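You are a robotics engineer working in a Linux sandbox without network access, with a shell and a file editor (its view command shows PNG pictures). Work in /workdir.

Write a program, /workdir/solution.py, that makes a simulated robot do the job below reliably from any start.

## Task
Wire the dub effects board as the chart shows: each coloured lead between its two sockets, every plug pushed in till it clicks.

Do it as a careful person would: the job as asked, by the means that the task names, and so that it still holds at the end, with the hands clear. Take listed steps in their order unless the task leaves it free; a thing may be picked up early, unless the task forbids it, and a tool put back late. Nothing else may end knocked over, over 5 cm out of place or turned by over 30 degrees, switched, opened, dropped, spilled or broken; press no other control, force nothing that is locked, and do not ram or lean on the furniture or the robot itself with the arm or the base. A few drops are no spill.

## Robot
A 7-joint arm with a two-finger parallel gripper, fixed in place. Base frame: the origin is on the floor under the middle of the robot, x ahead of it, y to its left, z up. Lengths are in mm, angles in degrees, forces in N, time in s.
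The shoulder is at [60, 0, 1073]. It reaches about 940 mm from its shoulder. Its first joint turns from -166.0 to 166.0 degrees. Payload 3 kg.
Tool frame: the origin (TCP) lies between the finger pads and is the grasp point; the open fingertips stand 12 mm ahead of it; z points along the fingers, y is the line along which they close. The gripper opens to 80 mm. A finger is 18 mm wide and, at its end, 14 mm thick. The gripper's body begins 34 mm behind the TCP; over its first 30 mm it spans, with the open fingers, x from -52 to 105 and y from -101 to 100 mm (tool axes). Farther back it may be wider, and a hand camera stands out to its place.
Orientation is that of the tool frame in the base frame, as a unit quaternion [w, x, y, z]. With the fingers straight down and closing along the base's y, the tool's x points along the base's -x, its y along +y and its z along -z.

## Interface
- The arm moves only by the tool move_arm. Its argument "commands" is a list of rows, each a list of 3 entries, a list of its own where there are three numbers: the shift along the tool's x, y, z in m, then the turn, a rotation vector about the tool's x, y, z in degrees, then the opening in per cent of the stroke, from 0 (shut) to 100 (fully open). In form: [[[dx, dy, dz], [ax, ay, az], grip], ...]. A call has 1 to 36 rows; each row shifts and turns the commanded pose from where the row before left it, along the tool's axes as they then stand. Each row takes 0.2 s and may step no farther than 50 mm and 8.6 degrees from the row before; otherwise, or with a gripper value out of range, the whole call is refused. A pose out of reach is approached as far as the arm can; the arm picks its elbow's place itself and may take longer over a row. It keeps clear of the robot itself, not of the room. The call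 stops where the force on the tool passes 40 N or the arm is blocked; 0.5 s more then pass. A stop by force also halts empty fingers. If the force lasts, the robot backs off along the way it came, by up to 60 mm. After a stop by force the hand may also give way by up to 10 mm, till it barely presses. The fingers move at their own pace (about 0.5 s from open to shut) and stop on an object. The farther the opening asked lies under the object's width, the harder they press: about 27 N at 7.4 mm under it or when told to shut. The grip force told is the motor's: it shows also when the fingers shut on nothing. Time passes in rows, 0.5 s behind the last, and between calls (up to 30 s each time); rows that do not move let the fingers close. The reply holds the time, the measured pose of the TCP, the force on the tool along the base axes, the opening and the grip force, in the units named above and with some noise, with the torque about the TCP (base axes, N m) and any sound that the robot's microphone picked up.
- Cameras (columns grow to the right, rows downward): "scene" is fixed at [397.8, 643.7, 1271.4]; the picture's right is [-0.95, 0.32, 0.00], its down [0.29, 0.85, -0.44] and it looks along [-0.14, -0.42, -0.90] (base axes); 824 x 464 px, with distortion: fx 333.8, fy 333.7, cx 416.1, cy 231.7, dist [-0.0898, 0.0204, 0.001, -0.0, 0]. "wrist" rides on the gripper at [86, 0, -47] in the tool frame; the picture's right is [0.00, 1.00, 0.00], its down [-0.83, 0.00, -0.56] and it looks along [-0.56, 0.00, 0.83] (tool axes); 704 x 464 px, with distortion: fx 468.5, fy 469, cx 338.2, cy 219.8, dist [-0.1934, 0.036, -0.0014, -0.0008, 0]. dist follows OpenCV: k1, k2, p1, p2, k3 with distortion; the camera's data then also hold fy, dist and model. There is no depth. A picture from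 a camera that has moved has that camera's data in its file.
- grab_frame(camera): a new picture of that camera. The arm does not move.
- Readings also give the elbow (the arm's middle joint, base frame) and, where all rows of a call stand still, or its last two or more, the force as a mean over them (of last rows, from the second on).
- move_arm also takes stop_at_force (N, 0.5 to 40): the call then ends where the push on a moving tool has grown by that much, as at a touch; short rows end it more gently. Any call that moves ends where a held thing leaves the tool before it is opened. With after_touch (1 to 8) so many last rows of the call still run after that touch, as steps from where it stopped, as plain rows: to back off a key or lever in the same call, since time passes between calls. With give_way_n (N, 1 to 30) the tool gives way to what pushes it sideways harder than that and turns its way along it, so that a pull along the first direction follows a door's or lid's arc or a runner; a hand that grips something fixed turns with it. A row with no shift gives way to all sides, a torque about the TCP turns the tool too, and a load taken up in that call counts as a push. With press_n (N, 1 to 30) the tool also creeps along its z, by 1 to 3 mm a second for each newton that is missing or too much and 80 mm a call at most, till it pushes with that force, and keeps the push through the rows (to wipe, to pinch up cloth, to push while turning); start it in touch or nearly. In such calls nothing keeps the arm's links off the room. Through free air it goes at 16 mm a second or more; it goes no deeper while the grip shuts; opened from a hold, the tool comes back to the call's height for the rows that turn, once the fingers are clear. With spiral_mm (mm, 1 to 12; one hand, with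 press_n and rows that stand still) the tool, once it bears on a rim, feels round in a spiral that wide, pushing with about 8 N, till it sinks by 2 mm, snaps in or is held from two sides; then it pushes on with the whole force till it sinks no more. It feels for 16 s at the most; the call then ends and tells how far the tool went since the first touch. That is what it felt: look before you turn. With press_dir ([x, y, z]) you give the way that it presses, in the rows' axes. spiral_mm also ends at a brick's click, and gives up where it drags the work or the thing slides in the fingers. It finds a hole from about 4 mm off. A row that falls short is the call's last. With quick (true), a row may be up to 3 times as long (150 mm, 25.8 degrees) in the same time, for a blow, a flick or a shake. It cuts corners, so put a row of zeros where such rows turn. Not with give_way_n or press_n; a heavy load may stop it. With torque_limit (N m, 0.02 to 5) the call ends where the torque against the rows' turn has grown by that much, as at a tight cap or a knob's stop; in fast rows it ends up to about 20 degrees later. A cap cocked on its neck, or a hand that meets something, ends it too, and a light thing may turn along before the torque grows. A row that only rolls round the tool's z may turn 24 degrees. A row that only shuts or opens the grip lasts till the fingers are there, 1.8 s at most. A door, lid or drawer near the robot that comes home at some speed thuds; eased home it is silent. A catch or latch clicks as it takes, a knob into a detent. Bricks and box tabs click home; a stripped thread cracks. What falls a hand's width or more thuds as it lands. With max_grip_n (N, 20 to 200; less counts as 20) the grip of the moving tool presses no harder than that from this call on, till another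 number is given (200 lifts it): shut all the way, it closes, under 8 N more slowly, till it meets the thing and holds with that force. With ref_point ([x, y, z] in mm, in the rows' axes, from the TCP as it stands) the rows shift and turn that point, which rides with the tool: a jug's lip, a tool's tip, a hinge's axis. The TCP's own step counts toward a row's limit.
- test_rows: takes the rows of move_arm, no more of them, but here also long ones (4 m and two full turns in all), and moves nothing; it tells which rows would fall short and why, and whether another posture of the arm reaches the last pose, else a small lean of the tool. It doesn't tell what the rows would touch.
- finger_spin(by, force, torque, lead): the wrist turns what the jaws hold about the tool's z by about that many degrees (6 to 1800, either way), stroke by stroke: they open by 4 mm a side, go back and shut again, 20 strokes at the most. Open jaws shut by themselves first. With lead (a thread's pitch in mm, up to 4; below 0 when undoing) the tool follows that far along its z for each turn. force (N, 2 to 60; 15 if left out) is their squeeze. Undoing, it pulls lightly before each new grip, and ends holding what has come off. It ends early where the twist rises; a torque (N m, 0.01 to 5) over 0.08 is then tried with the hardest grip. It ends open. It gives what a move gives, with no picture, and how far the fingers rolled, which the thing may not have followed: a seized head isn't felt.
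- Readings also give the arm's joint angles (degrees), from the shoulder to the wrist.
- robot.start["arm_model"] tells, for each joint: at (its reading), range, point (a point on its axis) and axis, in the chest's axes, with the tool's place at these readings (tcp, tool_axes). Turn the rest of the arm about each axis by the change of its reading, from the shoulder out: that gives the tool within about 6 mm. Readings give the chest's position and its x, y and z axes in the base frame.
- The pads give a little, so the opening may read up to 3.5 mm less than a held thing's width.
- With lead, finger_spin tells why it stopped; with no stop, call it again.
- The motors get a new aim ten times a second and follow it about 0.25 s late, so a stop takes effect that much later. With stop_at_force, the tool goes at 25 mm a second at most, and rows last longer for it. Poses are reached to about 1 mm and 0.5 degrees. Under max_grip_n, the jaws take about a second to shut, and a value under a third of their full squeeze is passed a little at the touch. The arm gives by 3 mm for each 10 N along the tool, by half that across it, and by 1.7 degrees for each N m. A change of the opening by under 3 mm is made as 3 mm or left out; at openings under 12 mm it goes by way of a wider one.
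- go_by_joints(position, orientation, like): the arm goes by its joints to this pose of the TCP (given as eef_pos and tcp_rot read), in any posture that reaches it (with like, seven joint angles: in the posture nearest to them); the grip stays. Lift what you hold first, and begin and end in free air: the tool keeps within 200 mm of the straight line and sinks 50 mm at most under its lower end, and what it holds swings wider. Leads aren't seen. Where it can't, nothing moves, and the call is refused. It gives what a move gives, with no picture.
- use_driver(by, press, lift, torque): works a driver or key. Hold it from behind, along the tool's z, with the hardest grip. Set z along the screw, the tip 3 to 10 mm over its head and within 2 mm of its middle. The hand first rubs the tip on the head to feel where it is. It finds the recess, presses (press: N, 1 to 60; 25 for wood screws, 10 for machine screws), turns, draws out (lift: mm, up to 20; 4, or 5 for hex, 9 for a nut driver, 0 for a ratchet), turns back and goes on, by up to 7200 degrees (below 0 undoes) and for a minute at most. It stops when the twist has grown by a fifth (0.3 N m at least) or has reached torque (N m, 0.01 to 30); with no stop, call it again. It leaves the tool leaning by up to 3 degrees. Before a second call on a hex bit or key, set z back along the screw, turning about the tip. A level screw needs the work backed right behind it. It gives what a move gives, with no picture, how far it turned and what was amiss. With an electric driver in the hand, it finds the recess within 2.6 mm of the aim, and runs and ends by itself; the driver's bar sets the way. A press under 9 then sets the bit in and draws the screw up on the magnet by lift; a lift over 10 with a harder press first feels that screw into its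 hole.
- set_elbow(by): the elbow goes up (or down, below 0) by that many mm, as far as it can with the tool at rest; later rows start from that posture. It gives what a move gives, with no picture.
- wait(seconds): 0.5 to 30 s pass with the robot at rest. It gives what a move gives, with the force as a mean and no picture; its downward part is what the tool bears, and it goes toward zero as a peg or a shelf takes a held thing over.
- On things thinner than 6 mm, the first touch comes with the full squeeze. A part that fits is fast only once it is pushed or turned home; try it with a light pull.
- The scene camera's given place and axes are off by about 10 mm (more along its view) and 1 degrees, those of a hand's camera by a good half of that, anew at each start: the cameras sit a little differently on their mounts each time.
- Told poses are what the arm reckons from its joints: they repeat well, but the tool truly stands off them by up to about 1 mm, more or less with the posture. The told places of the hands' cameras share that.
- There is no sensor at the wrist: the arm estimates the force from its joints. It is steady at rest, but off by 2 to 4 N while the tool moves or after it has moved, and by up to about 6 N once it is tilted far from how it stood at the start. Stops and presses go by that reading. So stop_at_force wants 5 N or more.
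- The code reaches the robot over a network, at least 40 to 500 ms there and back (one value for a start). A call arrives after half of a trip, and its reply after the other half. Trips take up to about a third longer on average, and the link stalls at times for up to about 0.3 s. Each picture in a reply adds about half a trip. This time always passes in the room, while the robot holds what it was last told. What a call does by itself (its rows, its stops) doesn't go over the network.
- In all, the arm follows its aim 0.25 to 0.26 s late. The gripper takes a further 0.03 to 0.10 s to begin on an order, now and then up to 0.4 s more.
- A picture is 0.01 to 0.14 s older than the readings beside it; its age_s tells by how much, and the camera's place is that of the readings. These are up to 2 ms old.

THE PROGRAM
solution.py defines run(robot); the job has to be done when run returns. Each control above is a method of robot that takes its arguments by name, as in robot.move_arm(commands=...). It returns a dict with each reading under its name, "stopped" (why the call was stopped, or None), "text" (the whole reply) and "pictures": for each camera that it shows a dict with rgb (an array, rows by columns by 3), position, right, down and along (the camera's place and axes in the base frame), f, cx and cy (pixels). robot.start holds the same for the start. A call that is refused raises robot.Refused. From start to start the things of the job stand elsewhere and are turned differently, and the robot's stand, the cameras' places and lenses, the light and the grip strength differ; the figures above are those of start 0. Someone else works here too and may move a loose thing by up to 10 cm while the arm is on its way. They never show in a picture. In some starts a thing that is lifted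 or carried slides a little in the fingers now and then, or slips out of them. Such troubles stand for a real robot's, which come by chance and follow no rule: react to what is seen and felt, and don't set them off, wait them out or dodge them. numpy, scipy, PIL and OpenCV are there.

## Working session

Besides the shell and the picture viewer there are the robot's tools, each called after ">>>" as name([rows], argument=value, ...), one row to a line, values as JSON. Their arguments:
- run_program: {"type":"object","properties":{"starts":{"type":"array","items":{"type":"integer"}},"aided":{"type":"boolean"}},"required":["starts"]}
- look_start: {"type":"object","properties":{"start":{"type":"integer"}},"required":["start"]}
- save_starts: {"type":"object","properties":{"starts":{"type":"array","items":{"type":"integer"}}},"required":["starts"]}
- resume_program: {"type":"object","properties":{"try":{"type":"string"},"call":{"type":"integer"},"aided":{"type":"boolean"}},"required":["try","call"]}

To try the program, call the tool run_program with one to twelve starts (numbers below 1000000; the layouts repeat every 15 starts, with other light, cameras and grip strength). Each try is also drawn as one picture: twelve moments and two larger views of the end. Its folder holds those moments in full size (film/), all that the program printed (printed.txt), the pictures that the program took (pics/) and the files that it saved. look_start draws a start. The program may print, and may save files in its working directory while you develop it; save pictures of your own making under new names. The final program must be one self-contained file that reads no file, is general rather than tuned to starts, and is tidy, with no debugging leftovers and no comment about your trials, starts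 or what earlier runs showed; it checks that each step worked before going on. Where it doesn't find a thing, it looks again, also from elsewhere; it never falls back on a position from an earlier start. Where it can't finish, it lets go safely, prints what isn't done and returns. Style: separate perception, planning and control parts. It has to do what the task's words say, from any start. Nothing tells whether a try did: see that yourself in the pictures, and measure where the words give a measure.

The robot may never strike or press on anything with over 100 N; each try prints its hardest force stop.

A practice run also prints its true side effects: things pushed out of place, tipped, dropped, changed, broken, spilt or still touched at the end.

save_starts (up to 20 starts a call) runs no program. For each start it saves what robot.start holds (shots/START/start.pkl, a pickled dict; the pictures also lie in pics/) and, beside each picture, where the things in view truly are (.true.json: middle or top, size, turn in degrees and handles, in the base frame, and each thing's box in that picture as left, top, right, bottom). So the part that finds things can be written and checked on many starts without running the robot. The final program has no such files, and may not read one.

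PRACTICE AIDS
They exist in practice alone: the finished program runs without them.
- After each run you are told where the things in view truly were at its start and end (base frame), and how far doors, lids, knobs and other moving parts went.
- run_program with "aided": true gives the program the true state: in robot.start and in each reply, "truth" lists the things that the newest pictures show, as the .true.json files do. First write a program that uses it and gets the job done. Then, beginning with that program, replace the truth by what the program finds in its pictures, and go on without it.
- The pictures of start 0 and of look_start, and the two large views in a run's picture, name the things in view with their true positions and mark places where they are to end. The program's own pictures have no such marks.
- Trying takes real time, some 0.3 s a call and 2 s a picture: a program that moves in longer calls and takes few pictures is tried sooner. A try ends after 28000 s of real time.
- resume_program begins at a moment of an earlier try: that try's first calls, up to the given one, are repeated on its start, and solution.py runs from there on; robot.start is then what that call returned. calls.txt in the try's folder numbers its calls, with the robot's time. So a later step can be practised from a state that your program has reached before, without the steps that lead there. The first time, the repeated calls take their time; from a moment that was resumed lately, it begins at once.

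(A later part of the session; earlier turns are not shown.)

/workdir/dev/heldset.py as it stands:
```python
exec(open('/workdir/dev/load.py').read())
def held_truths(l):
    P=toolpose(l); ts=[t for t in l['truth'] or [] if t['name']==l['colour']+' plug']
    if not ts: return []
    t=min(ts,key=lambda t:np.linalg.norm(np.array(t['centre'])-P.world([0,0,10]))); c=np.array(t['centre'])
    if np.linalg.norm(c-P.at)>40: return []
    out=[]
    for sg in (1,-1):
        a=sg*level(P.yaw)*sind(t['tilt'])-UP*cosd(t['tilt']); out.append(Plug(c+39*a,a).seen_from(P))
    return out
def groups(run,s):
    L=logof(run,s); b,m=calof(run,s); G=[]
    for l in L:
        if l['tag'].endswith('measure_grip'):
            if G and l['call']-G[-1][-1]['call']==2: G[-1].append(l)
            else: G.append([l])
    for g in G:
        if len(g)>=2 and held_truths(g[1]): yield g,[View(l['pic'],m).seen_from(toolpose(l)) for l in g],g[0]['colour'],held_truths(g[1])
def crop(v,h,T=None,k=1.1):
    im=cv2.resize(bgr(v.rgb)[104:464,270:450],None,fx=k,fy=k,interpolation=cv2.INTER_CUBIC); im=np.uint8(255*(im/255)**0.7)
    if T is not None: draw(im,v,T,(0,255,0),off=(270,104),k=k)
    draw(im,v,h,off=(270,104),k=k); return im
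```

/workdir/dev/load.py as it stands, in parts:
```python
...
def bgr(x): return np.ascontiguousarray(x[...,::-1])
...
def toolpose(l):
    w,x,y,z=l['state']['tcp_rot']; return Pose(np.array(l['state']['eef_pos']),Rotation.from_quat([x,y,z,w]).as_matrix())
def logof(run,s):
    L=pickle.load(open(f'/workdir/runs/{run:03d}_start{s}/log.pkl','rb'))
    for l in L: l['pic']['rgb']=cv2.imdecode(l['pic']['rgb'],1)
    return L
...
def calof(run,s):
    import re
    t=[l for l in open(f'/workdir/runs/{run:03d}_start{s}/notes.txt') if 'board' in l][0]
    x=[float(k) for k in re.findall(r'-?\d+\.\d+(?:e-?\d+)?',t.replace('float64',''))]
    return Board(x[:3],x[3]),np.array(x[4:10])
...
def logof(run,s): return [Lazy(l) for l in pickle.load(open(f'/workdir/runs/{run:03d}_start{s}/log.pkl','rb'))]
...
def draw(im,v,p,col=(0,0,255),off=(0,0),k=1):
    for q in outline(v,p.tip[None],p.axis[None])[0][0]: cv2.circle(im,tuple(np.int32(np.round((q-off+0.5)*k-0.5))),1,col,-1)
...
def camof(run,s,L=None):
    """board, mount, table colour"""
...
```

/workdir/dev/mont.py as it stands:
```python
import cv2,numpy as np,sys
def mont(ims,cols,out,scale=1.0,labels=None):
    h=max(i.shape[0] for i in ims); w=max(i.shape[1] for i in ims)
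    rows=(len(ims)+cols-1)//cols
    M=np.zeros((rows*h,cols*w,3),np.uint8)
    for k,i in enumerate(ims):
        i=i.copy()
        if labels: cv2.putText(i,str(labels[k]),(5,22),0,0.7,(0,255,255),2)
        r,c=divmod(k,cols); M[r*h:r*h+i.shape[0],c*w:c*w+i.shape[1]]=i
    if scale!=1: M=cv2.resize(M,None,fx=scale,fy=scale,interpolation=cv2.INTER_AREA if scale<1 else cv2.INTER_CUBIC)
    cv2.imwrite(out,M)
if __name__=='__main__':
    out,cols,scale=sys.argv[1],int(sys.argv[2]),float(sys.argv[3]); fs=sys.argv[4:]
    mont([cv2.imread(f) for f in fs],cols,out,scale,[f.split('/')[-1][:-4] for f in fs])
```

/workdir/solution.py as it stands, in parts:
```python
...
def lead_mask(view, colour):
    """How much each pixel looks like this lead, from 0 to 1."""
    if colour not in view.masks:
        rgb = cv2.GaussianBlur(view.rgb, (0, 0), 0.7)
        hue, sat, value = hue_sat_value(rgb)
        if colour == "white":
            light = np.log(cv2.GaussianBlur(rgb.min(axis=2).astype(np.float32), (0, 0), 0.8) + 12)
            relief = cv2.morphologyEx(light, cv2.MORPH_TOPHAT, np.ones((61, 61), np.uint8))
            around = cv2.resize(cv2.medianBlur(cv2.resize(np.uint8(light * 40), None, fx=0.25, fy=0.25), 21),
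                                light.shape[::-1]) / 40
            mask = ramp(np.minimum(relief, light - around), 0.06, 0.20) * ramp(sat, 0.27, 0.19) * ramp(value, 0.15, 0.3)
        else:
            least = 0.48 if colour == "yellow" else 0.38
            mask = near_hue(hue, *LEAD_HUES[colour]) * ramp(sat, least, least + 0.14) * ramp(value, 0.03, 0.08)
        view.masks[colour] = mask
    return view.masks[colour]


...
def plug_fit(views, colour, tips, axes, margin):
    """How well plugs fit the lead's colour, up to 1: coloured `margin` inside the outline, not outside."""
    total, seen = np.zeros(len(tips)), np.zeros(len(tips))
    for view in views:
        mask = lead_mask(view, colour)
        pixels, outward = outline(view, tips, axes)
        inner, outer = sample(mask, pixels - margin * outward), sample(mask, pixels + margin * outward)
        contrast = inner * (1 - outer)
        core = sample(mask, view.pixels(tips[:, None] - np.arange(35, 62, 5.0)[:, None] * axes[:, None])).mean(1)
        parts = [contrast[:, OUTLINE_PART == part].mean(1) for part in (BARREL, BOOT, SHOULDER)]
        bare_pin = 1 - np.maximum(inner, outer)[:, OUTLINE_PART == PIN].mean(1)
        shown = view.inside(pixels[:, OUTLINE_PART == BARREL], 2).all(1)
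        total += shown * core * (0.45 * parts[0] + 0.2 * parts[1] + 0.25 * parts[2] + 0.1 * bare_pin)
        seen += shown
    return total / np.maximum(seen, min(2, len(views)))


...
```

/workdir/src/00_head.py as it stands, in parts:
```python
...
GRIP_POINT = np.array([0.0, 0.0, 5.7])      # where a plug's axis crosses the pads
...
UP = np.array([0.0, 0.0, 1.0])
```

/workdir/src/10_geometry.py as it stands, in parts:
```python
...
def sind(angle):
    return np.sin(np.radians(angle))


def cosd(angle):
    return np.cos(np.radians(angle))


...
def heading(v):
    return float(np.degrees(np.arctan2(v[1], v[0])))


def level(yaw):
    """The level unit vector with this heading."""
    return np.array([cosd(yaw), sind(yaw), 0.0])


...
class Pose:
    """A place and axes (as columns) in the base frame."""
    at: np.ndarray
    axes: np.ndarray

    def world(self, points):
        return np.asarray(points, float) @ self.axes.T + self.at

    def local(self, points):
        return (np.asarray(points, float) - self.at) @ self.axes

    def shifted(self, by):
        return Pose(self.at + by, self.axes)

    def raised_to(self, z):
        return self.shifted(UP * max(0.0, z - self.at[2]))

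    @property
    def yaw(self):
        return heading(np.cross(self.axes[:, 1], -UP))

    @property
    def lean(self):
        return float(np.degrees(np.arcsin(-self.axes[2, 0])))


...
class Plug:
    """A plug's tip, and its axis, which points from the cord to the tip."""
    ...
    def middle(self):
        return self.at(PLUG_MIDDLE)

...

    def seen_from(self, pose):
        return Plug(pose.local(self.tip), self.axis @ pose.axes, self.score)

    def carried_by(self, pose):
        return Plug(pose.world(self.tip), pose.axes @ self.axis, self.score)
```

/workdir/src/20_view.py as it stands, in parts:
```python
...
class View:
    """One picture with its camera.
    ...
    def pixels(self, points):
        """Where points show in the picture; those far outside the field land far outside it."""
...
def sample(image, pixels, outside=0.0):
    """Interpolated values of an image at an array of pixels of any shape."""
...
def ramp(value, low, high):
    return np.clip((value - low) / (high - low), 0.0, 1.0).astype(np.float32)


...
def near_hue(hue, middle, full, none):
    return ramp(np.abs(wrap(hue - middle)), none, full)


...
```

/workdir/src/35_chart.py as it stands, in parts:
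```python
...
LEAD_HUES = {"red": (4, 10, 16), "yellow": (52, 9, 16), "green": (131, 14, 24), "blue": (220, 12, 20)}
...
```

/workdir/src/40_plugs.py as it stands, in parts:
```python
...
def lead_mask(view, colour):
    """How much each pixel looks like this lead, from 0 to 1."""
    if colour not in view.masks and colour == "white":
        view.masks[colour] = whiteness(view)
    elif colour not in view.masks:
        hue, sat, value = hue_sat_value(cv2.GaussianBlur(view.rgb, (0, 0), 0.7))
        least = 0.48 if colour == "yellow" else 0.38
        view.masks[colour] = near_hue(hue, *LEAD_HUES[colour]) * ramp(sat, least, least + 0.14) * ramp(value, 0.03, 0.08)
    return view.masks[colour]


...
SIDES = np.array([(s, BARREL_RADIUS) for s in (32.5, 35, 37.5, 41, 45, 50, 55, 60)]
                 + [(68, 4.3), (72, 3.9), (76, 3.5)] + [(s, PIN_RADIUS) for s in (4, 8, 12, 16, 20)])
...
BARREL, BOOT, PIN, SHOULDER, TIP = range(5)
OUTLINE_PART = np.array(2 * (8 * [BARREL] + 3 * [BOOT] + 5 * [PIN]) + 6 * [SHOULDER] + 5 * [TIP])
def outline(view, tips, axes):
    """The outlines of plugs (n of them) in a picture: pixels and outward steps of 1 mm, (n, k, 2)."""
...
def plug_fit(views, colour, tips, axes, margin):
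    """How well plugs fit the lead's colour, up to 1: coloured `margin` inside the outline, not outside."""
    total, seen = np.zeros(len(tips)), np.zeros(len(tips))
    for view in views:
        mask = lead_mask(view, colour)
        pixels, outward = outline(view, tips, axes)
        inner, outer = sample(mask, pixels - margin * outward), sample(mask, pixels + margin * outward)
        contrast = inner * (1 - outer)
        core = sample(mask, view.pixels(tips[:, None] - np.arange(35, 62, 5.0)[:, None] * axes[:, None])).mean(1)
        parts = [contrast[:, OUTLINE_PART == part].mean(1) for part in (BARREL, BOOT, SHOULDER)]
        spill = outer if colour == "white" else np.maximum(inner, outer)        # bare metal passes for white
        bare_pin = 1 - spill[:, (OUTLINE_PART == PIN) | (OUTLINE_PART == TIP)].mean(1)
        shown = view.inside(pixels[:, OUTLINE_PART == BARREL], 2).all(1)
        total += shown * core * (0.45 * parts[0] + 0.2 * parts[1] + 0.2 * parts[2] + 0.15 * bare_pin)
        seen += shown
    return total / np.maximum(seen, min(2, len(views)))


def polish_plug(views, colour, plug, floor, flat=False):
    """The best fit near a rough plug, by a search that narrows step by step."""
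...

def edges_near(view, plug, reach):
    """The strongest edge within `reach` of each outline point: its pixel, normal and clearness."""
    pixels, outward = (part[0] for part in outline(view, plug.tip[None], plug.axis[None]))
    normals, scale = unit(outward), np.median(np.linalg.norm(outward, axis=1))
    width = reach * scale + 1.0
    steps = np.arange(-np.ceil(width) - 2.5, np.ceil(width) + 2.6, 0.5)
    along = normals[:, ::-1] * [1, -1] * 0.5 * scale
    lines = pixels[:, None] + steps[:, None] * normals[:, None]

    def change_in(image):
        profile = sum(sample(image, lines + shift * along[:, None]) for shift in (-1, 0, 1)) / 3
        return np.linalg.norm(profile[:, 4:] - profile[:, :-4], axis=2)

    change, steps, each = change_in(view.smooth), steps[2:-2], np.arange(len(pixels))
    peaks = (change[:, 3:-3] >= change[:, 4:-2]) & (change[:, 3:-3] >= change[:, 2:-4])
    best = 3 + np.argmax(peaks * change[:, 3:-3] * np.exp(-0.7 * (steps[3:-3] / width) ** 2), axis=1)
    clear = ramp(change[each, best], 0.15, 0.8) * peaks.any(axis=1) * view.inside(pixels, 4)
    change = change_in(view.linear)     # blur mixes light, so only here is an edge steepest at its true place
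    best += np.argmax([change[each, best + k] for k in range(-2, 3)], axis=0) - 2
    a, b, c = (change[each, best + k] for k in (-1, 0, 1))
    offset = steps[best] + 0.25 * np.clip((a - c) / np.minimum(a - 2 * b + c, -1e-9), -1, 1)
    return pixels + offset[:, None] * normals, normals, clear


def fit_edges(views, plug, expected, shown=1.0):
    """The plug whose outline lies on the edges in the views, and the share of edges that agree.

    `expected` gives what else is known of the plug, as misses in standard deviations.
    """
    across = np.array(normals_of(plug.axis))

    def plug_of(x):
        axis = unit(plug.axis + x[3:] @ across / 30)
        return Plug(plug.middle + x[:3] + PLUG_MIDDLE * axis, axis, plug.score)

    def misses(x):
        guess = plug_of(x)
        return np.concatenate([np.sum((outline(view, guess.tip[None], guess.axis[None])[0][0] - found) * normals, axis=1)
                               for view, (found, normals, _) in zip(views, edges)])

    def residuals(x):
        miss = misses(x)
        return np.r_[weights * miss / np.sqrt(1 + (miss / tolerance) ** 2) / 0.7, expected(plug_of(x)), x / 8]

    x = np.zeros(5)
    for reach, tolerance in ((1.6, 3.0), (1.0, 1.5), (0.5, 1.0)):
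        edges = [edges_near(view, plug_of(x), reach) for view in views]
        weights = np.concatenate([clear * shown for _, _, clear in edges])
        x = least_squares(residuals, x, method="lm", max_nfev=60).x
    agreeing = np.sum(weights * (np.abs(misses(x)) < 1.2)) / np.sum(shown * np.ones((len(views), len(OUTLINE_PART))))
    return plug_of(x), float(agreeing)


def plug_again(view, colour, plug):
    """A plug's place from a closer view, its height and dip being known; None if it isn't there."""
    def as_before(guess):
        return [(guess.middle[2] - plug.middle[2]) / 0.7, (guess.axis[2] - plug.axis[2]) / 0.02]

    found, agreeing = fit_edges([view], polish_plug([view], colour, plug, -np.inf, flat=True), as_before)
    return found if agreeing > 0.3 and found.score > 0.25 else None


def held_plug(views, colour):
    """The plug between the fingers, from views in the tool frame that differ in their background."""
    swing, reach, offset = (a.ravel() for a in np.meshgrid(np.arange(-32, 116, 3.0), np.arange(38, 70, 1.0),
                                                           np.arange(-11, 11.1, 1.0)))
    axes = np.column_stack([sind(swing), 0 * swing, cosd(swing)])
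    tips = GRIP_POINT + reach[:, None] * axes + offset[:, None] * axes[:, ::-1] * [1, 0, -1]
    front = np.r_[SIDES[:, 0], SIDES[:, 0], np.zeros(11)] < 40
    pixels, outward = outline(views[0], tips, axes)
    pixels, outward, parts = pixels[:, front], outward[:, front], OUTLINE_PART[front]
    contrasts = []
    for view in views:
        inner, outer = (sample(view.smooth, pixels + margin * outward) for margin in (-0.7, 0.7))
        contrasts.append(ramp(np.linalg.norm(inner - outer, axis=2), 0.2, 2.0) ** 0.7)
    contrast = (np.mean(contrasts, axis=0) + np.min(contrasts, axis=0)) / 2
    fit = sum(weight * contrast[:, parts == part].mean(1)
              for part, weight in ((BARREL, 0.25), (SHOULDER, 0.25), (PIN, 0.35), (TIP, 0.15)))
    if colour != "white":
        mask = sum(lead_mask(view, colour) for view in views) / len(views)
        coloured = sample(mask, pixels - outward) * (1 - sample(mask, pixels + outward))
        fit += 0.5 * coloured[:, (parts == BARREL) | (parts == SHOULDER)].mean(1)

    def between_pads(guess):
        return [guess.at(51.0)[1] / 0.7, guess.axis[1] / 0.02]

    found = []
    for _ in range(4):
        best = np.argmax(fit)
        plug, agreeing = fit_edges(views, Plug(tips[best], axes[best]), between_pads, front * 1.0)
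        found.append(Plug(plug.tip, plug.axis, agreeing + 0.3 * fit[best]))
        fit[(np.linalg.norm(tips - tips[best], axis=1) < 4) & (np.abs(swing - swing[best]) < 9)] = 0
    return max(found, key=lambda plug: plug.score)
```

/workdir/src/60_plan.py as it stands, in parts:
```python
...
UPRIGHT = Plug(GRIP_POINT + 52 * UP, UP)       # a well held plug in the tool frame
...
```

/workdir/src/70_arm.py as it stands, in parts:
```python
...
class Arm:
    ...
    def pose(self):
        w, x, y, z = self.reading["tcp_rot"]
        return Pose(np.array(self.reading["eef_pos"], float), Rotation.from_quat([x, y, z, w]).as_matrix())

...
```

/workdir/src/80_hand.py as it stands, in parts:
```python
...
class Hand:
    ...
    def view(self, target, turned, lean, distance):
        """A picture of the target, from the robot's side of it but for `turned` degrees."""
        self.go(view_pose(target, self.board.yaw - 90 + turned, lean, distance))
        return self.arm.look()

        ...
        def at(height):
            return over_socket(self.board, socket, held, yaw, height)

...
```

```bash
cd /workdir && cat > tmp/t21.py <<'E'
exec(open('/workdir/dev/load.py').read())
s=int(sys.argv[1]); L=logof(11,s); b,m,T=camof(11,s,L); R=pickle.load(open(f'tmp/rough{s}.pkl','rb')); ims=[]
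for call in map(int,sys.argv[2:]):
    i,j,c,P,ts=[r for r in R if L[r[1]]['call']==call][0]; P=[Plug(*p) for p in P]
    t=max(ts,key=lambda t:min([np.linalg.norm(p.at(39)-t['centre']) for p in P]+[99]))
    for k in(i,j):
        v=View(L[k]['pic'],m,T); x,y=np.clip(np.int32(v.pixels(t['centre'])),80,[624,384]); sl=np.s_[y-80:y+80,x-80:x+80]
        im=cv2.resize(np.uint8(255*(bgr(v.rgb)[sl]/255)**0.7),None,fx=2,fy=2,interpolation=cv2.INTER_CUBIC); mk=cv2.resize(cv2.cvtColor(np.uint8(lead_mask(v,c)*255),8)[sl],None,fx=2,fy=2)
        for p in P: draw(mk,v,p,off=(x-80,y-80),k=2)
        ims.append(np.vstack([im,mk]))
mont(ims,6,'tmp/a.png',0.9)
E
python3 tmp/t21.py 19 1049 1166 1766 991 1311 504
```

```text
(no output)
```

View /workdir/tmp/a.png

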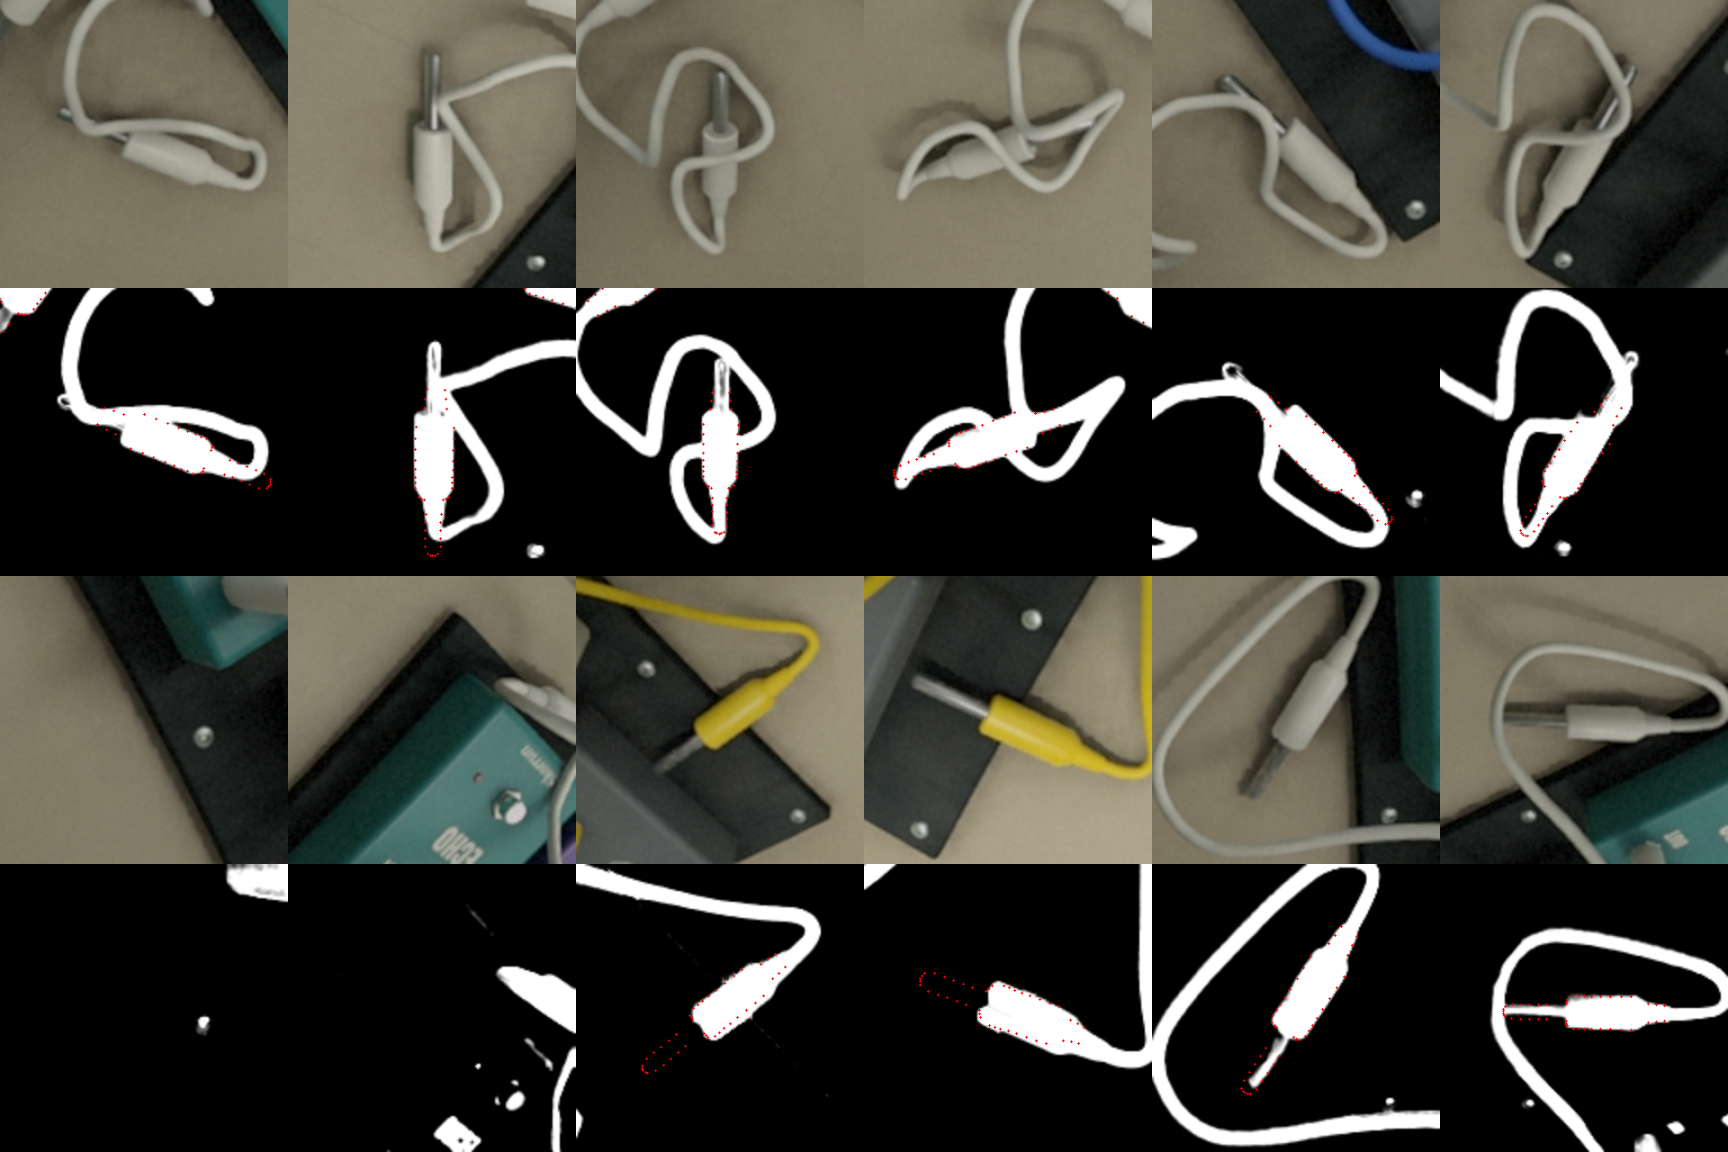

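```bash
cd /workdir && python3 - <<'E'
p='/workdir/src/40_plugs.py'; s=open(p).read()
s=s.replace('''        view.masks[colour] = near_hue(hue, *LEAD_HUES[colour]) * ramp(sat, least, least + 0.14) * ramp(value, 0.03, 0.08)
''','''        mask = near_hue(hue, *LEAD_HUES[colour]) * ramp(sat, least, least + 0.14) * ramp(value, 0.03, 0.08)
        brightest = cv2.dilate(mask * value, np.ones((5, 5), np.uint8))     # colour bleeds into a dark ground
        view.masks[colour] = mask * ramp(value / (brightest + 0.01), 0.4, 0.65)
''')
s=s.replace('''        core = sample(mask, view.pixels(tips[:, None] - np.arange(35, 62, 5.0)[:, None] * axes[:, None])).mean(1)
''','''        middle = view.pixels(tips[:, None] - np.arange(35, 62, 5.0)[:, None] * axes[:, None])
        core = sample(mask, middle).mean(1)
        if colour == "white":       # a pin has the tint of white plastic, but is darker
            light = view.linear[..., 1].copy()
            inner *= ramp(sample(light, pixels - outward) / (sample(light, middle).mean(1, keepdims=True) + 1e-3), 0.4, 0.7)
''')
s=s.replace('''        spill = outer if colour == "white" else np.maximum(inner, outer)        # bare metal passes for white
        bare_pin = 1 - spill[:, (OUTLINE_PART == PIN) | (OUTLINE_PART == TIP)].mean(1)
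''','''        bare_pin = 1 - np.maximum(inner, outer)[:, OUTLINE_PART == PIN].mean(1)
''').replace("0.45 * parts[0] + 0.2 * parts[1] + 0.2 * parts[2] + 0.15 * bare_pin","0.42 * parts[0] + 0.18 * parts[1] + 0.2 * parts[2] + 0.2 * bare_pin")
open(p,'w').write(s)
E
export OMP_NUM_THREADS=1; (python3 tmp/t20.py 0 > tmp/o0.txt &  python3 tmp/t20.py 19 > tmp/o19.txt; wait); cut -c1-200 tmp/o0.txt tmp/o19.txt | grep -E "MISS|FP0.[7-9]|e[5-9]\." ; grep -h white tmp/o0.txt | head -12
```

```text
198 blue | MISS[277.  30. -31.] FP0.97[276.  27. -25.]
761 yellow | MISS[-112.   60.    9.]
1667 green | MISS[-170.   57.  -16.] FP0.71[-171.   61.  -23.] FP0.60[-176.   77.    2.]
479 white | MISS[214.  21. -30.] FP0.80[206.  35. -27.] FP0.61[204. -10.  83.]
656 yellow FP0.99[-233.  186.  -31.]
962 white | MISS[121. -17.  12.] FP0.54[119. -20.  21.]
991 white | MISS[ 115. -114.  -24.]
998 white | MISS[ 115. -114.  -24.]
1002 white | MISS[ 115. -114.  -24.] FP0.59[ 126. -113.  -19.] FP0.56[ 160. -105.   -1.]
1137 white | MISS[161.  55. -13.] FP0.52[162.  42.  26.]
1166 white | MISS[290.  50. -32.] | 1.00 e4.8 FP0.75[303.  58. -30.]
1617 red | MISS[-105.   34.   82.] | 0.98 e0.9 FP0.68[-109.   28.   75.]
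1766 white | MISS[207. 108. -33.] | 1.00 e1.5 FP0.77[204. 124. -31.]
1775 white | MISS[205. 108. -33.] | 0.99 e1.1 FP0.80[203. 124. -31.]
1821 white | MISS[92.  4.  5.]
1828 white | MISS[92.  4.  5.] FP0.53[94. 29.  9.]
1832 white | MISS[92.  4.  5.] FP0.59[90. 28.  2.]
1906 white | 0.87 e1.6 | 0.83 e1.8 FP0.77[202.  -6. -15.] FP0.69[203.  -4. -20.]
1986 yellow | MISS[-219.  -30.  -16.] FP0.64[-224.  -26.  -11.]
1993 yellow | MISS[-219.  -30.  -16.] FP0.73[-224.  -27.   -9.]
2017 yellow | MISS[-221.   77.  -18.] FP0.55[-222.   70.  -19.] FP0.51[-225.   92.  -27.]
2027 yellow | MISS[-221.   77.  -18.] FP0.62[-222.   72.  -21.]
344 white | 0.98 e2.7 | 0.99 e2.7
353 white | 0.99 e2.6 | 0.99 e2.7
362 white | 0.94 e3.4 | 0.98 e3.4
379 white | 1.00 e2.3 | 0.99 e2.8
446 white | 0.98 e1.7 | 0.97 e2.5
459 white | 0.99 e2.9 | 0.99 e1.5
482 white | 0.97 e2.4 | 1.00 e1.5
492 white | 0.97 e2.1 | 1.00 e1.4
502 white | 0.96 e1.9 | 1.00 e1.9
512 white | 0.96 e2.4 | 0.98 e2.1
835 white | 0.97 e1.9 | 1.00 e1.3
844 white | 0.94 e1.6 | 1.00 e1.5
```

```bash
cd /workdir && python3 - <<'E'
p='/workdir/src/40_plugs.py'; s=open(p).read()
s=s.replace('''def edges_near(view, plug, reach):
    """The strongest edge within `reach` of each outline point: its pixel, normal and clearness."""''','''def edges_near(view, colour, plug, reach):
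    """The likeliest edge within `reach` of each outline point: its pixel, normal and clearness."""''')
s=s.replace('''    def change_in(image):
        profile = sum(sample(image, lines + shift * along[:, None]) for shift in (-1, 0, 1)) / 3
        return np.linalg.norm(profile[:, 4:] - profile[:, :-4], axis=2)

    change, steps, each = change_in(view.smooth), steps[2:-2], np.arange(len(pixels))
''','''    def steps_in(image):
        profile = sum(sample(image, lines + shift * along[:, None]) for shift in (-1, 0, 1)) / 3
        return profile[:, 4:] - profile[:, :-4]

    metal = (OUTLINE_PART == PIN) | (OUTLINE_PART == TIP)
    colour_ends = np.where(metal[:, None], -steps_in(lead_mask(view, "white")) * MW, -steps_in(lead_mask(view, colour)))
    change = np.linalg.norm(steps_in(view.smooth), axis=2)
    change = np.minimum(change, CAP) + 0.2*change + GAIN * np.maximum(colour_ends, 0)
    steps, each = steps[2:-2], np.arange(len(pixels))
''').replace('''    change = change_in(view.linear)     # blur mixes light, so only here is an edge steepest at its true place
''','''    change = np.linalg.norm(steps_in(view.linear), axis=2)      # blur mixes light: only here is an edge in its true place
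''').replace("def fit_edges(views, plug,","def fit_edges(views, colour, plug,").replace("edges_near(view, plug_of(x), reach)","edges_near(view, colour, plug_of(x), reach)")
s=s.replace("fit_edges([view], polish","fit_edges([view], colour, polish").replace("fit_edges(views, Plug(","fit_edges(views, colour, Plug(")
s=s.replace("def edges_near","MW,CAP,GAIN=0.5,2,3\ndef edges_near")
open(p,'w').write(s)
E
cat > tmp/t22.py <<'E'
exec(open('/workdir/dev/load.py').read())
# sequences look_round pair + 2 hovers
def seqs(s):
    L=logof(11,s); b,m,T=camof(11,s,L); R=pickle.load(open(f'tmp/rough{s}.pkl','rb'))
    for i,j,c,P,ts in R:
        if j+2>=len(L) or not all(L[k]['tag'].endswith('hover') for k in(j+1,j+2)) or not P: continue
        tp=toolpose(L[j+2]); tt=[t for t in L[j+2]['truth'] if t['name']==c+' plug']
        if not tt: continue
        t=min(tt,key=lambda t:np.linalg.norm((t['centre']-tp.at)[:2])); p=min((Plug(*p) for p in P),key=lambda p:np.linalg.norm(p.at(39)-t['centre']))
        if np.linalg.norm(p.at(39)-t['centre'])>8 or np.linalg.norm((t['centre']-tp.at)[:2])>25 or t['tilt']<60: continue
        yield L[j]['call'],c,b,[View(L[k]['pic'],m,T) for k in(i,j,j+1,j+2)],p,t
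def err(p,t,b):
    c=np.array(t['centre'],float)
    if t['tilt']==90 and c[2]==737: c[2]=737.4
    e=p.at(39)-c; a=level(heading(p.axis)); return [e@a,e@np.cross(UP,a),e[2],np.degrees(np.arcsin(-p.axis[2]))-(90-t['tilt'])]
if __name__=='__main__':
  import itertools
  E={}
  for call,c,b,V,p,t in itertools.islice(seqs(int(sys.argv[1])),36):
    def add(k,q): E.setdefault(k,[]).append(err(q,t,b)+[c=='white'])
    add('rough',p)
    for MW,CAP,GAIN in((0,99,0),(0.5,2,3),(1,1,5)):
        k=f'{MW},{CAP},{GAIN}'
        q=fit_edges(V[:2],c,p,lambda g:[])[0]; add('stereo '+k,q)
        r=fit_edges(V[:3],c,q,lambda g:[])[0]; add('3 views '+k,r)
        r=fit_edges(V,c,r,lambda g:[])[0]; add('4 views '+k,r)
        r=fit_edges(V[2:],c,r,lambda g:[(g.middle[2]-q.middle[2])/2,(g.axis[2]-q.axis[2])/0.07])[0]; add('hovers '+k,r)
  for k,e in sorted(E.items()):
    e=np.array(e); o=f'{k:18s}'
    for w in(0,1):
        x=e[e[:,4]==w,:4]; o+=f' | n{len(x)} '+' '.join(f'{np.mean(x[:,i]):+.1f}±{np.std(x[:,i]):.1f}/{np.abs(x[:,i]).max():.0f}' for i in range(4))
    print(o)
E
export OMP_NUM_THREADS=1; (python3 tmp/t22.py 0 > tmp/o0.txt &  python3 tmp/t22.py 19 > tmp/o19.txt; wait); cat tmp/o0.txt; echo; cat tmp/o19.txt
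```

```text
3 views 0,99,0     | n16 -0.2±0.6/2 -0.1±0.9/3 +0.4±1.3/5 -0.8±2.6/7 | n20 -0.7±1.1/3 +0.3±0.3/1 -0.5±0.6/1 +0.0±3.0/11
3 views 0.5,2,3    | n16 -0.2±0.5/1 -0.2±0.9/3 +0.6±1.6/5 -0.3±2.9/9 | n20 -0.5±0.8/3 +0.3±0.2/1 -0.5±0.4/1 -0.8±1.0/3
3 views 1,1,5      | n16 -0.2±0.5/1 -0.2±0.7/2 +0.7±1.5/5 -1.4±4.8/12 | n20 -0.4±0.7/2 +0.3±0.2/1 -0.3±0.5/1 -1.0±1.8/4
4 views 0,99,0     | n16 -0.4±0.8/3 -0.1±0.8/3 +0.2±1.1/4 -1.2±1.9/7 | n20 -0.4±0.8/2 +0.3±0.3/1 -0.1±0.5/1 -0.4±2.6/9
4 views 0.5,2,3    | n16 -0.3±0.5/2 -0.1±0.7/3 +0.1±1.2/4 -0.8±1.9/7 | n20 -0.4±0.8/3 +0.3±0.2/1 -0.2±0.4/1 -0.8±1.0/4
4 views 1,1,5      | n16 -0.2±0.5/1 -0.1±0.7/2 +0.5±1.4/5 -2.7±3.5/11 | n20 -0.4±0.6/2 +0.3±0.2/1 -0.2±0.4/1 -0.1±2.8/8
hovers 0,99,0      | n16 -0.7±1.0/4 -0.1±0.7/3 -0.3±1.4/4 -1.9±2.9/8 | n20 -0.3±0.8/3 +0.3±0.3/2 +0.1±1.2/5 -1.3±2.1/6
hovers 0.5,2,3     | n16 -0.6±0.7/3 -0.0±0.5/2 -0.2±2.3/7 -2.6±3.6/10 | n20 -0.4±0.8/3 +0.3±0.2/1 -0.1±0.5/1 -1.1±1.9/6
hovers 1,1,5       | n16 -0.5±0.8/2 +0.1±0.3/1 +0.1±1.7/4 -4.3±4.5/20 | n20 -0.4±0.7/2 +0.3±0.2/1 -0.1±0.5/1 -1.2±3.0/6
rough              | n16 +0.0±0.8/2 -0.4±1.1/3 +1.3±1.9/5 -2.1±4.9/16 | n20 +0.1±0.4/1 -0.1±0.5/2 +1.9±0.6/3 -0.6±2.0/7
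stereo 0,99,0      | n16 +0.0±0.7/1 -0.1±1.2/4 +0.8±2.0/7 -2.1±3.3/11 | n20 -0.8±1.0/3 +0.3±0.7/2 -0.0±1.4/5 -0.9±2.5/5
stereo 0.5,2,3     | n16 -0.1±0.7/2 -0.2±1.1/4 +0.8±1.9/7 -1.4±4.0/11 | n20 -0.5±0.7/2 +0.2±0.6/2 +0.3±1.5/5 -1.5±1.5/5
stereo 1,1,5       | n16 -0.1±0.8/2 -0.2±1.1/3 +1.3±2.1/8 -1.8±4.5/10 | n20 -0.4±0.6/2 +0.3±0.6/2 +0.2±1.1/4 -1.3±2.0/5

3 views 0,99,0     | n23 -0.1±0.4/1 +0.0±1.2/5 -0.2±0.5/1 +0.1±2.0/6 | n13 -0.5±0.8/3 +0.2±1.1/4 +0.8±1.7/6 -1.0±1.7/5
3 views 0.5,2,3    | n23 -0.1±0.5/1 -0.0±1.2/5 +0.0±0.5/2 -1.0±1.2/4 | n13 -0.1±0.5/1 -0.0±0.6/1 +0.6±0.9/3 -2.2±3.4/13
3 views 1,1,5      | n23 -0.1±0.5/1 -0.0±1.2/5 +0.1±0.7/3 -1.0±2.1/6 | n13 -0.2±0.4/1 -0.0±0.6/1 +0.4±0.5/1 -1.4±2.2/6
4 views 0,99,0     | n23 -0.2±0.4/1 -0.0±1.2/5 -0.1±0.4/1 -0.4±1.9/5 | n13 -0.3±0.7/2 +0.2±0.9/3 +0.7±1.2/5 -1.7±2.1/6
4 views 0.5,2,3    | n23 -0.2±0.5/1 -0.1±1.1/5 +0.0±0.5/2 -1.3±1.7/5 | n13 -0.0±0.4/1 -0.0±0.5/1 +0.5±0.6/2 -2.7±2.8/11
4 views 1,1,5      | n23 -0.2±0.5/1 -0.1±1.2/5 +0.0±0.5/2 -1.8±1.8/6 | n13 -0.2±0.3/1 -0.0±0.5/1 +0.1±0.4/1 -1.1±1.9/5
hovers 0,99,0      | n23 -0.2±0.6/1 -0.0±1.1/5 +0.1±0.6/2 -1.2±3.2/11 | n13 -0.5±0.9/3 +0.2±0.9/2 +0.1±1.1/3 -1.6±2.1/5
hovers 0.5,2,3     | n23 -0.3±0.6/2 -0.1±1.1/5 -0.2±0.7/2 -2.9±1.6/5 | n13 -0.3±0.5/2 +0.0±0.6/2 -0.2±0.7/2 -3.0±2.7/9
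hovers 1,1,5       | n23 -0.4±0.8/3 -0.1±1.1/5 -0.3±1.1/3 -2.8±2.3/6 | n13 -0.3±0.5/2 -0.0±0.6/2 -0.2±0.8/2 -2.2±3.3/7
rough              | n23 +0.1±0.6/1 -0.1±1.2/5 +0.1±0.6/2 -0.8±2.7/9 | n13 +0.3±0.4/1 -0.3±1.1/2 +2.1±1.0/5 -1.1±3.3/7
stereo 0,99,0      | n23 -0.1±0.4/1 -0.1±1.2/6 -0.4±0.8/2 +0.3±2.3/5 | n13 -0.6±0.8/2 -0.1±1.1/3 +1.0±1.2/4 -1.7±2.5/8
stereo 0.5,2,3     | n23 -0.2±0.6/2 -0.0±1.2/5 -0.1±0.7/1 -0.5±1.7/5 | n13 -0.3±0.4/1 -0.2±0.9/2 +1.1±1.3/4 -2.1±3.7/13
stereo 1,1,5       | n23 -0.1±0.6/2 -0.1±1.2/5 +0.1±0.9/3 -1.0±2.7/6 | n13 -0.3±0.4/1 -0.1±0.8/1 +1.2±1.0/3 -1.9±3.4/11
```

```bash
cd /workdir && cat tmp/t16.py; cat > tmp/t23.py <<'E'
exec(open('/workdir/dev/heldset.py').read())
# cache: per group, truth and kind
for s in (0,19):
    rows=[]; prev=None
    for g,V,c,Ts in groups(11,s):
        T=min(Ts,key=lambda T:abs(T.at(T.reach)[0]+3)+abs(T.reach-53)+0.3*abs(T.at(T.reach)[2]-5))
        kind=g[0]['tag'].split('/')[-2]; gp=T.at(T.reach)
        if kind=='stand_upright' and prev: print(s,g[0]['call'],c,f'{prev[0]} sw{prev[1].swing:.0f} r{prev[1].reach:.1f} g({prev[2][0]:.1f},{prev[2][2]:.1f}) -> sw{T.swing:.0f} r{T.reach:.1f} x{gp[0]:.1f}')
        prev=(kind,T,gp)
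E
python3 tmp/t23.py | awk 'NR<=70'
```

```text
exec(open('/workdir/dev/heldset.py').read())
from multiprocessing import Pool
def work(rs):
    out=[]
    for g,V,c,Ts in groups(*rs):
        h=held_plug(V[:2],c); T=min(Ts,key=lambda T:abs(T.swing-h.swing)); e=h.tip-T.tip
        bad=np.linalg.norm(e)>2.8 or abs(h.swing-T.swing)>4
        out.append((np.r_[rs[1],T.swing>45,c=='white',e,h.swing-T.swing,h.score,bad],np.hstack([crop(v,h,T) for v in V[:2]]) if bad else None,f"{rs[1]}:{g[0]['call']} {h.swing:.0f}/{T.swing:.0f} {h.score:.2f}"))
    return out
runs=eval(sys.argv[1]) if len(sys.argv)>1 else [(11,0),(11,19)]
with Pool(2) as p: R=sum(p.map(work,runs),[])
E=np.array([r[0] for r in R])
for s in np.unique(E[:,0]):
    for k in (0,1):
        x=E[(E[:,0]==s)&(E[:,1]==k),3:]; print(s,k,len(x),'bad',x[:,-1].sum(),np.median(x[:,:-1],0),1.48*np.median(abs(x-np.median(x,0)),0)[:-1])
B=[r for r in R if r[1] is not None and r[0][1]==int(sys.argv[2] if len(sys.argv)>2 else 0)]
if B: mont([r[1] for r in B[:15]],5,'tmp/a.png',0.95,[r[2] for r in B])
0 40 red pick_up sw90 r51.1 g(0.0,4.4) -> sw4 r50.7 x-5.7
0 106 red pick_up sw90 r54.6 g(0.0,5.3) -> sw3 r53.1 x-4.6
0 135 red pick_up sw91 r53.8 g(-0.1,3.0) -> sw4 r51.2 x-4.1
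0 173 blue pick_up sw88 r51.6 g(-0.0,5.9) -> sw6 r51.7 x-5.2
0 215 blue pick_up sw82 r51.6 g(-0.2,7.0) -> sw2 r56.0 x-6.8
0 246 blue insert sw31 r50.0 g(-4.4,8.3) -> sw4 r52.7 x-7.5
0 280 yellow pick_up sw90 r51.2 g(0.0,4.8) -> sw5 r51.9 x-6.8
0 323 yellow pick_up sw74 r49.2 g(-0.3,6.8) -> sw6 r53.9 x-7.2
0 396 white pick_up sw83 r49.9 g(-0.1,6.2) -> sw4 r53.7 x-7.2
0 548 green pick_up sw90 r50.9 g(-0.0,4.7) -> sw5 r50.5 x-4.8
0 592 green pick_up sw75 r53.1 g(0.0,5.6) -> sw4 r53.1 x-4.4
0 647 green pick_up sw88 r56.9 g(0.0,5.5) -> sw-1 r58.9 x-4.3
0 735 yellow pick_up sw88 r51.0 g(0.0,5.0) -> sw5 r50.7 x-4.6
0 812 yellow pick_up sw81 r51.1 g(-0.1,6.6) -> sw0 r55.7 x-7.8
0 1174 green pick_up sw81 r49.5 g(-0.2,6.8) -> sw3 r53.8 x-7.7
0 1303 yellow pick_up sw95 r53.0 g(-0.1,4.0) -> sw4 r52.5 x-5.8
0 1470 white pick_up sw73 r47.7 g(-0.9,8.5) -> sw5 r52.8 x-8.8
0 1628 green pick_up sw53 r58.3 g(5.0,-0.8) -> sw-1 r52.3 x5.6
19 64 red pick_up sw90 r50.6 g(-0.0,6.1) -> sw5 r50.0 x-4.4
19 128 red pick_up sw90 r53.0 g(-0.0,6.9) -> sw1 r58.0 x-8.3
19 170 blue pick_up sw90 r51.5 g(-0.0,5.3) -> sw4 r52.7 x-6.5
19 201 blue pick_up sw90 r52.5 g(-0.0,5.6) -> sw4 r55.7 x-8.3
19 244 blue pick_up sw81 r52.3 g(0.4,3.3) -> sw5 r49.7 x-4.1
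19 306 white pick_up sw89 r52.2 g(-0.0,6.5) -> sw2 r58.2 x-9.2
19 353 white pick_up sw63 r53.7 g(1.1,3.5) -> sw4 r52.6 x-3.4
19 465 white pick_up sw92 r56.8 g(0.0,5.8) -> sw-2 r61.5 x-5.8
19 549 yellow pick_up sw90 r53.3 g(0.0,5.8) -> sw4 r55.7 x-7.7
19 591 yellow pick_up sw88 r48.7 g(0.0,4.9) -> sw7 r51.4 x-6.8
19 695 yellow pick_up sw91 r53.3 g(0.1,9.1) -> sw2 r63.5 x-10.2
19 746 yellow pick_up sw90 r52.6 g(0.0,5.6) -> sw4 r54.9 x-7.0
19 776 yellow pick_up sw90 r53.4 g(0.0,6.4) -> sw1 r57.0 x-6.7
19 820 yellow pick_up sw91 r55.5 g(0.0,8.9) -> sw1 r63.3 x-8.4
19 851 green pick_up sw91 r50.9 g(-0.0,5.6) -> sw3 r55.6 x-7.5
19 893 green pick_up sw88 r51.9 g(0.0,5.0) -> sw3 r53.0 x-5.7
19 937 white pick_up sw82 r49.5 g(0.3,3.8) -> sw6 r48.0 x-5.4
19 1099 white pick_up sw79 r50.5 g(0.5,3.4) -> sw2 r49.1 x-4.6
19 1209 yellow pick_up sw90 r53.0 g(0.0,9.5) -> sw2 r62.2 x-10.1
19 1238 yellow pick_up sw85 r52.2 g(0.2,3.5) -> sw5 r52.2 x-5.8
19 1269 yellow pick_up sw90 r52.7 g(-0.0,4.3) -> sw4 r54.0 x-5.1
19 1378 yellow pick_up sw90 r52.6 g(0.0,6.5) -> sw1 r57.0 x-7.8
19 1472 yellow pick_up sw90 r53.6 g(-0.0,6.0) -> sw1 r55.2 x-6.1
19 1575 red pick_up sw93 r49.9 g(0.1,8.4) -> sw2 r59.1 x-10.0
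19 1604 red pick_up sw54 r50.2 g(1.3,3.8) -> sw3 r52.3 x-3.8
19 1664 red pick_up sw88 r53.9 g(0.0,4.5) -> sw2 r53.8 x-5.2
19 1794 white pick_up sw89 r54.2 g(0.0,4.6) -> sw-0 r57.9 x-7.6
19 1956 yellow pick_up sw68 r57.3 g(-0.1,6.0) -> sw-1 r59.8 x-4.6
19 2082 yellow pick_up sw68 r50.7 g(1.3,2.4) -> sw-0 r49.7 x-2.2
19 2137 yellow pick_up sw72 r47.3 g(-0.9,8.5) -> sw3 r54.5 x-8.7
```

```bash
cd /workdir && python3 - <<'E'
p='/workdir/src/10_geometry.py'; s=open(p).read()
s=s.replace('''    def seen_from(self, pose):
        return Plug(''','''    @property
    def offset(self):
        """In the tool frame: how far the axis passes from the pads' middle, towards the camera."""
        return float(np.cross(self.axis, self.tip - GRIP_POINT)[1])

    def seen_from(self, pose):
        return Plug(''')
s=s.replace('''    def carried_by(self, pose):
        return Plug(pose.world(self.tip), pose.axes @ self.axis, self.score)
''','''
def held_as(swing, reach, offset):
    """A plug in the tool frame; arrays of the three measures give arrays of tips and axes."""
    axis = np.stack([sind(swing), np.zeros_like(swing), cosd(swing)], -1)
    return Plug(GRIP_POINT + (reach * axis.T).T + (offset * axis[..., ::-1].T).T * [1, 0, -1], axis)
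''')
open(p,'w').write(s)
p='/workdir/src/40_plugs.py'; s=open(p).read()
a=s.index('def plug_again')
s=s[:a]+'''def plug_again(view, colour, plug):
    """A plug's place from a closer view, its height and dip being known; None if it isn't there."""
    def as_before(guess):
        return [(guess.middle[2] - plug.middle[2]) / 0.4, (guess.axis[2] - plug.axis[2]) / 0.02]

    found, agreeing = fit_edges([view], colour, polish_plug([view], colour, plug, -np.inf, flat=True), as_before)
    return found if agreeing > 0.3 and found.score > 0.35 else None


PW,PG,PT=0.03,0.04,2.0
def held_plug(views, colour, expected, spread):
    """The plug between the fingers, from views in the tool frame that differ in their background.

    Its swing, reach and offset are likely within `spread` of those of `expected`, unless it has slid.
    """
    def surprise(swing, reach, offset):
        return np.stack([swing - expected.swing, reach - expected.reach, offset - expected.offset], -1) / spread

    def unlikelihood(*measures):
        return np.log1p(np.sum(surprise(*measures) ** 2, -1) / 2)

    swing, reach, offset = (a.ravel() for a in np.meshgrid(np.arange(-32, 116, 3.0), np.arange(38, 70, 1.0),
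                                                           np.arange(-11, 11.1, 1.0)))
    plugs = held_as(swing, reach, offset)
    front = np.r_[SIDES[:, 0], SIDES[:, 0], np.zeros(11)] < 40
    pixels, outward = outline(views[0], plugs.tip, plugs.axis)
    pixels, outward, parts = pixels[:, front], outward[:, front], OUTLINE_PART[front]
    contrasts = []
    for view in views:
        inner, outer = (sample(view.smooth, pixels + margin * outward) for margin in (-0.7, 0.7))
        contrasts.append(ramp(np.linalg.norm(inner - outer, axis=2), 0.2, 2.0) ** 0.7)
    contrast = (np.mean(contrasts, axis=0) + np.min(contrasts, axis=0)) / 2
    mask = sum(lead_mask(view, colour) for view in views) / len(views)
    coloured = sample(mask, pixels - outward) * (1 - sample(mask, pixels + outward))
    fit = (sum(weight * contrast[:, parts == part].mean(1)
               for part, weight in ((BARREL, 0.25), (SHOULDER, 0.25), (PIN, 0.35), (TIP, 0.15)))
           + 0.5 * coloured[:, (parts == BARREL) | (parts == SHOULDER)].mean(1))
    promise = fit - PG * unlikelihood(swing, reach, offset)

    def between_pads(guess):
        miss = surprise(guess.swing, guess.reach, guess.offset)
        return np.r_[guess.at(guess.reach)[1] / 0.7, guess.axis[1] / 0.02, PT * miss / np.sqrt(1 + miss @ miss / 9)]

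    found = []
    for _ in range(4):
        best = np.argmax(promise)
        plug, agreeing = fit_edges(views, colour, Plug(plugs.tip[best], plugs.axis[best]), between_pads, front * 1.0)
        found.append(Plug(plug.tip, plug.axis, agreeing + 0.3 * fit[best] - PW * unlikelihood(plug.swing, plug.reach, plug.offset)))
        promise[(np.linalg.norm(plugs.tip - plugs.tip[best], axis=1) < 4) & (np.abs(swing - swing[best]) < 9)] = -1
    return max(found, key=lambda plug: plug.score)
'''
open(p,'w').write(s)
p='/workdir/dev/heldset.py'; s=open(p).read()
s=s.replace("b,m=calof(run,s); G=[]","b,m,tc=camof(run,s,L); G=[]").replace("View(l['pic'],m)","View(l['pic'],m,tc)")
open(p,'w').write(s)
E
cat > tmp/t16.py <<'E'
exec(open('/workdir/dev/heldset.py').read())
from multiprocessing import Pool
import itertools
exec(sys.argv[2] if len(sys.argv)>2 else '')
def work(rs):
    out=[]; prev=None; rng=np.random.default_rng(0)
    for g,V,c,Ts in itertools.islice(groups(*rs),75):
        T=min(Ts,key=lambda T:abs(T.offset+3)+abs(T.reach-53)); kind=g[0]['tag'].split('/')[-2]
        if kind=='pick_up': ex,sp=held_as(T.swing+rng.normal(0,3),T.reach+rng.normal(0,1),T.offset+rng.normal(0,1)),(5,1.5,1.5)
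        elif kind=='stand_upright': ex,sp=held_as(3.5,prev.reach+1,prev.offset-6.5*sind(prev.swing)),(2.5,3,1.8)
        elif prev is not None and prev.swing<20 and pc==c and g[0]['call']-pcall<14: ex,sp=prev,(2.5,1.5,1.2)
        else: ex,sp=UPRIGHT,(6,4,4)
        h=held_plug(V[:2],c,ex,sp); e=h.tip-T.tip; prev=h; pc=c; pcall=g[0]['call']
        bad=np.linalg.norm(e)>2.8 or abs(h.swing-T.swing)>4
        out.append((np.r_[rs[1],['pick_up','stand_upright','insert'].index(kind),c=='white',e,h.swing-T.swing,h.score,bad],np.hstack([crop(v,h,T) for v in V[:2]]) if bad else None,f"{rs[1]}:{g[0]['call']} {h.swing:.0f}/{T.swing:.0f} e{e[0]:.1f} {h.score:.2f}"))
    return out
runs=eval(sys.argv[1])
with Pool(2) as p: R=sum(p.map(work,runs),[])
E=np.array([r[0] for r in R])
for s in np.unique(E[:,0]):
    for k in (0,1,2):
        x=E[(E[:,0]==s)&(E[:,1]==k),3:]; print(s,k,len(x),'bad',x[:,-1].sum(),np.median(x[:,:-1],0),1.48*np.median(abs(x-np.median(x,0)),0)[:-1])
B=[r for r in R if r[1] is not None and r[0][1]>0]
if B: mont([r[1] for r in B[:15]],5,'tmp/a.png',0.95,[r[2] for r in B])
E
export OMP_NUM_THREADS=1; time python3 tmp/t16.py "[(11,0),(11,19)]"; python3 tmp/t16.py "[(11,0),(11,19)]" "MW,CAP,GAIN=0,99,0"
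```

```text
0.0 0 30 bad 4.0 [-0.63 -0.24  0.7  -1.16  1.09] [0.6  0.68 1.12 0.93 0.17]
0.0 1 18 bad 0.0 [-0.37  0.2   0.09  0.51  1.3 ] [0.58 0.66 0.68 0.34 0.14]
0.0 2 20 bad 7.0 [-0.43 -0.2   0.17  0.48  1.27] [0.88 0.53 0.7  0.89 0.14]
19.0 0 31 bad 6.0 [-0.53 -0.04  0.58 -1.34  1.09] [0.59 0.28 1.23 0.97 0.13]
19.0 1 23 bad 2.0 [-0.07  0.38 -0.43  0.21  1.3 ] [0.88 0.41 0.83 0.59 0.12]
19.0 2 21 bad 5.0 [-0.17  0.11  0.08  0.52  1.19] [1.1  0.52 0.77 0.7  0.15]
0.0 0 30 bad 4.0 [-0.4  -0.3   0.34 -0.72  1.11] [0.52 0.61 1.15 1.1  0.16]
0.0 1 18 bad 0.0 [-0.34  0.18 -0.12  0.41  1.27] [0.72 0.66 0.45 0.28 0.13]
0.0 2 20 bad 7.0 [-0.43 -0.2   0.22  0.35  1.28] [0.91 0.46 0.92 0.5  0.14]
19.0 0 31 bad 5.0 [-0.34  0.03  0.12 -0.88  1.08] [0.51 0.28 0.65 0.89 0.14]
19.0 1 23 bad 2.0 [ 0.02  0.38 -0.42  0.22  1.27] [0.76 0.39 0.91 0.81 0.15]
19.0 2 21 bad 5.0 [-0.15  0.05 -0.22  0.24  1.2 ] [1.1  0.55 0.71 0.67 0.15]
real	1m33.184s
user	2m45.511s
sys	0m9.463s
```

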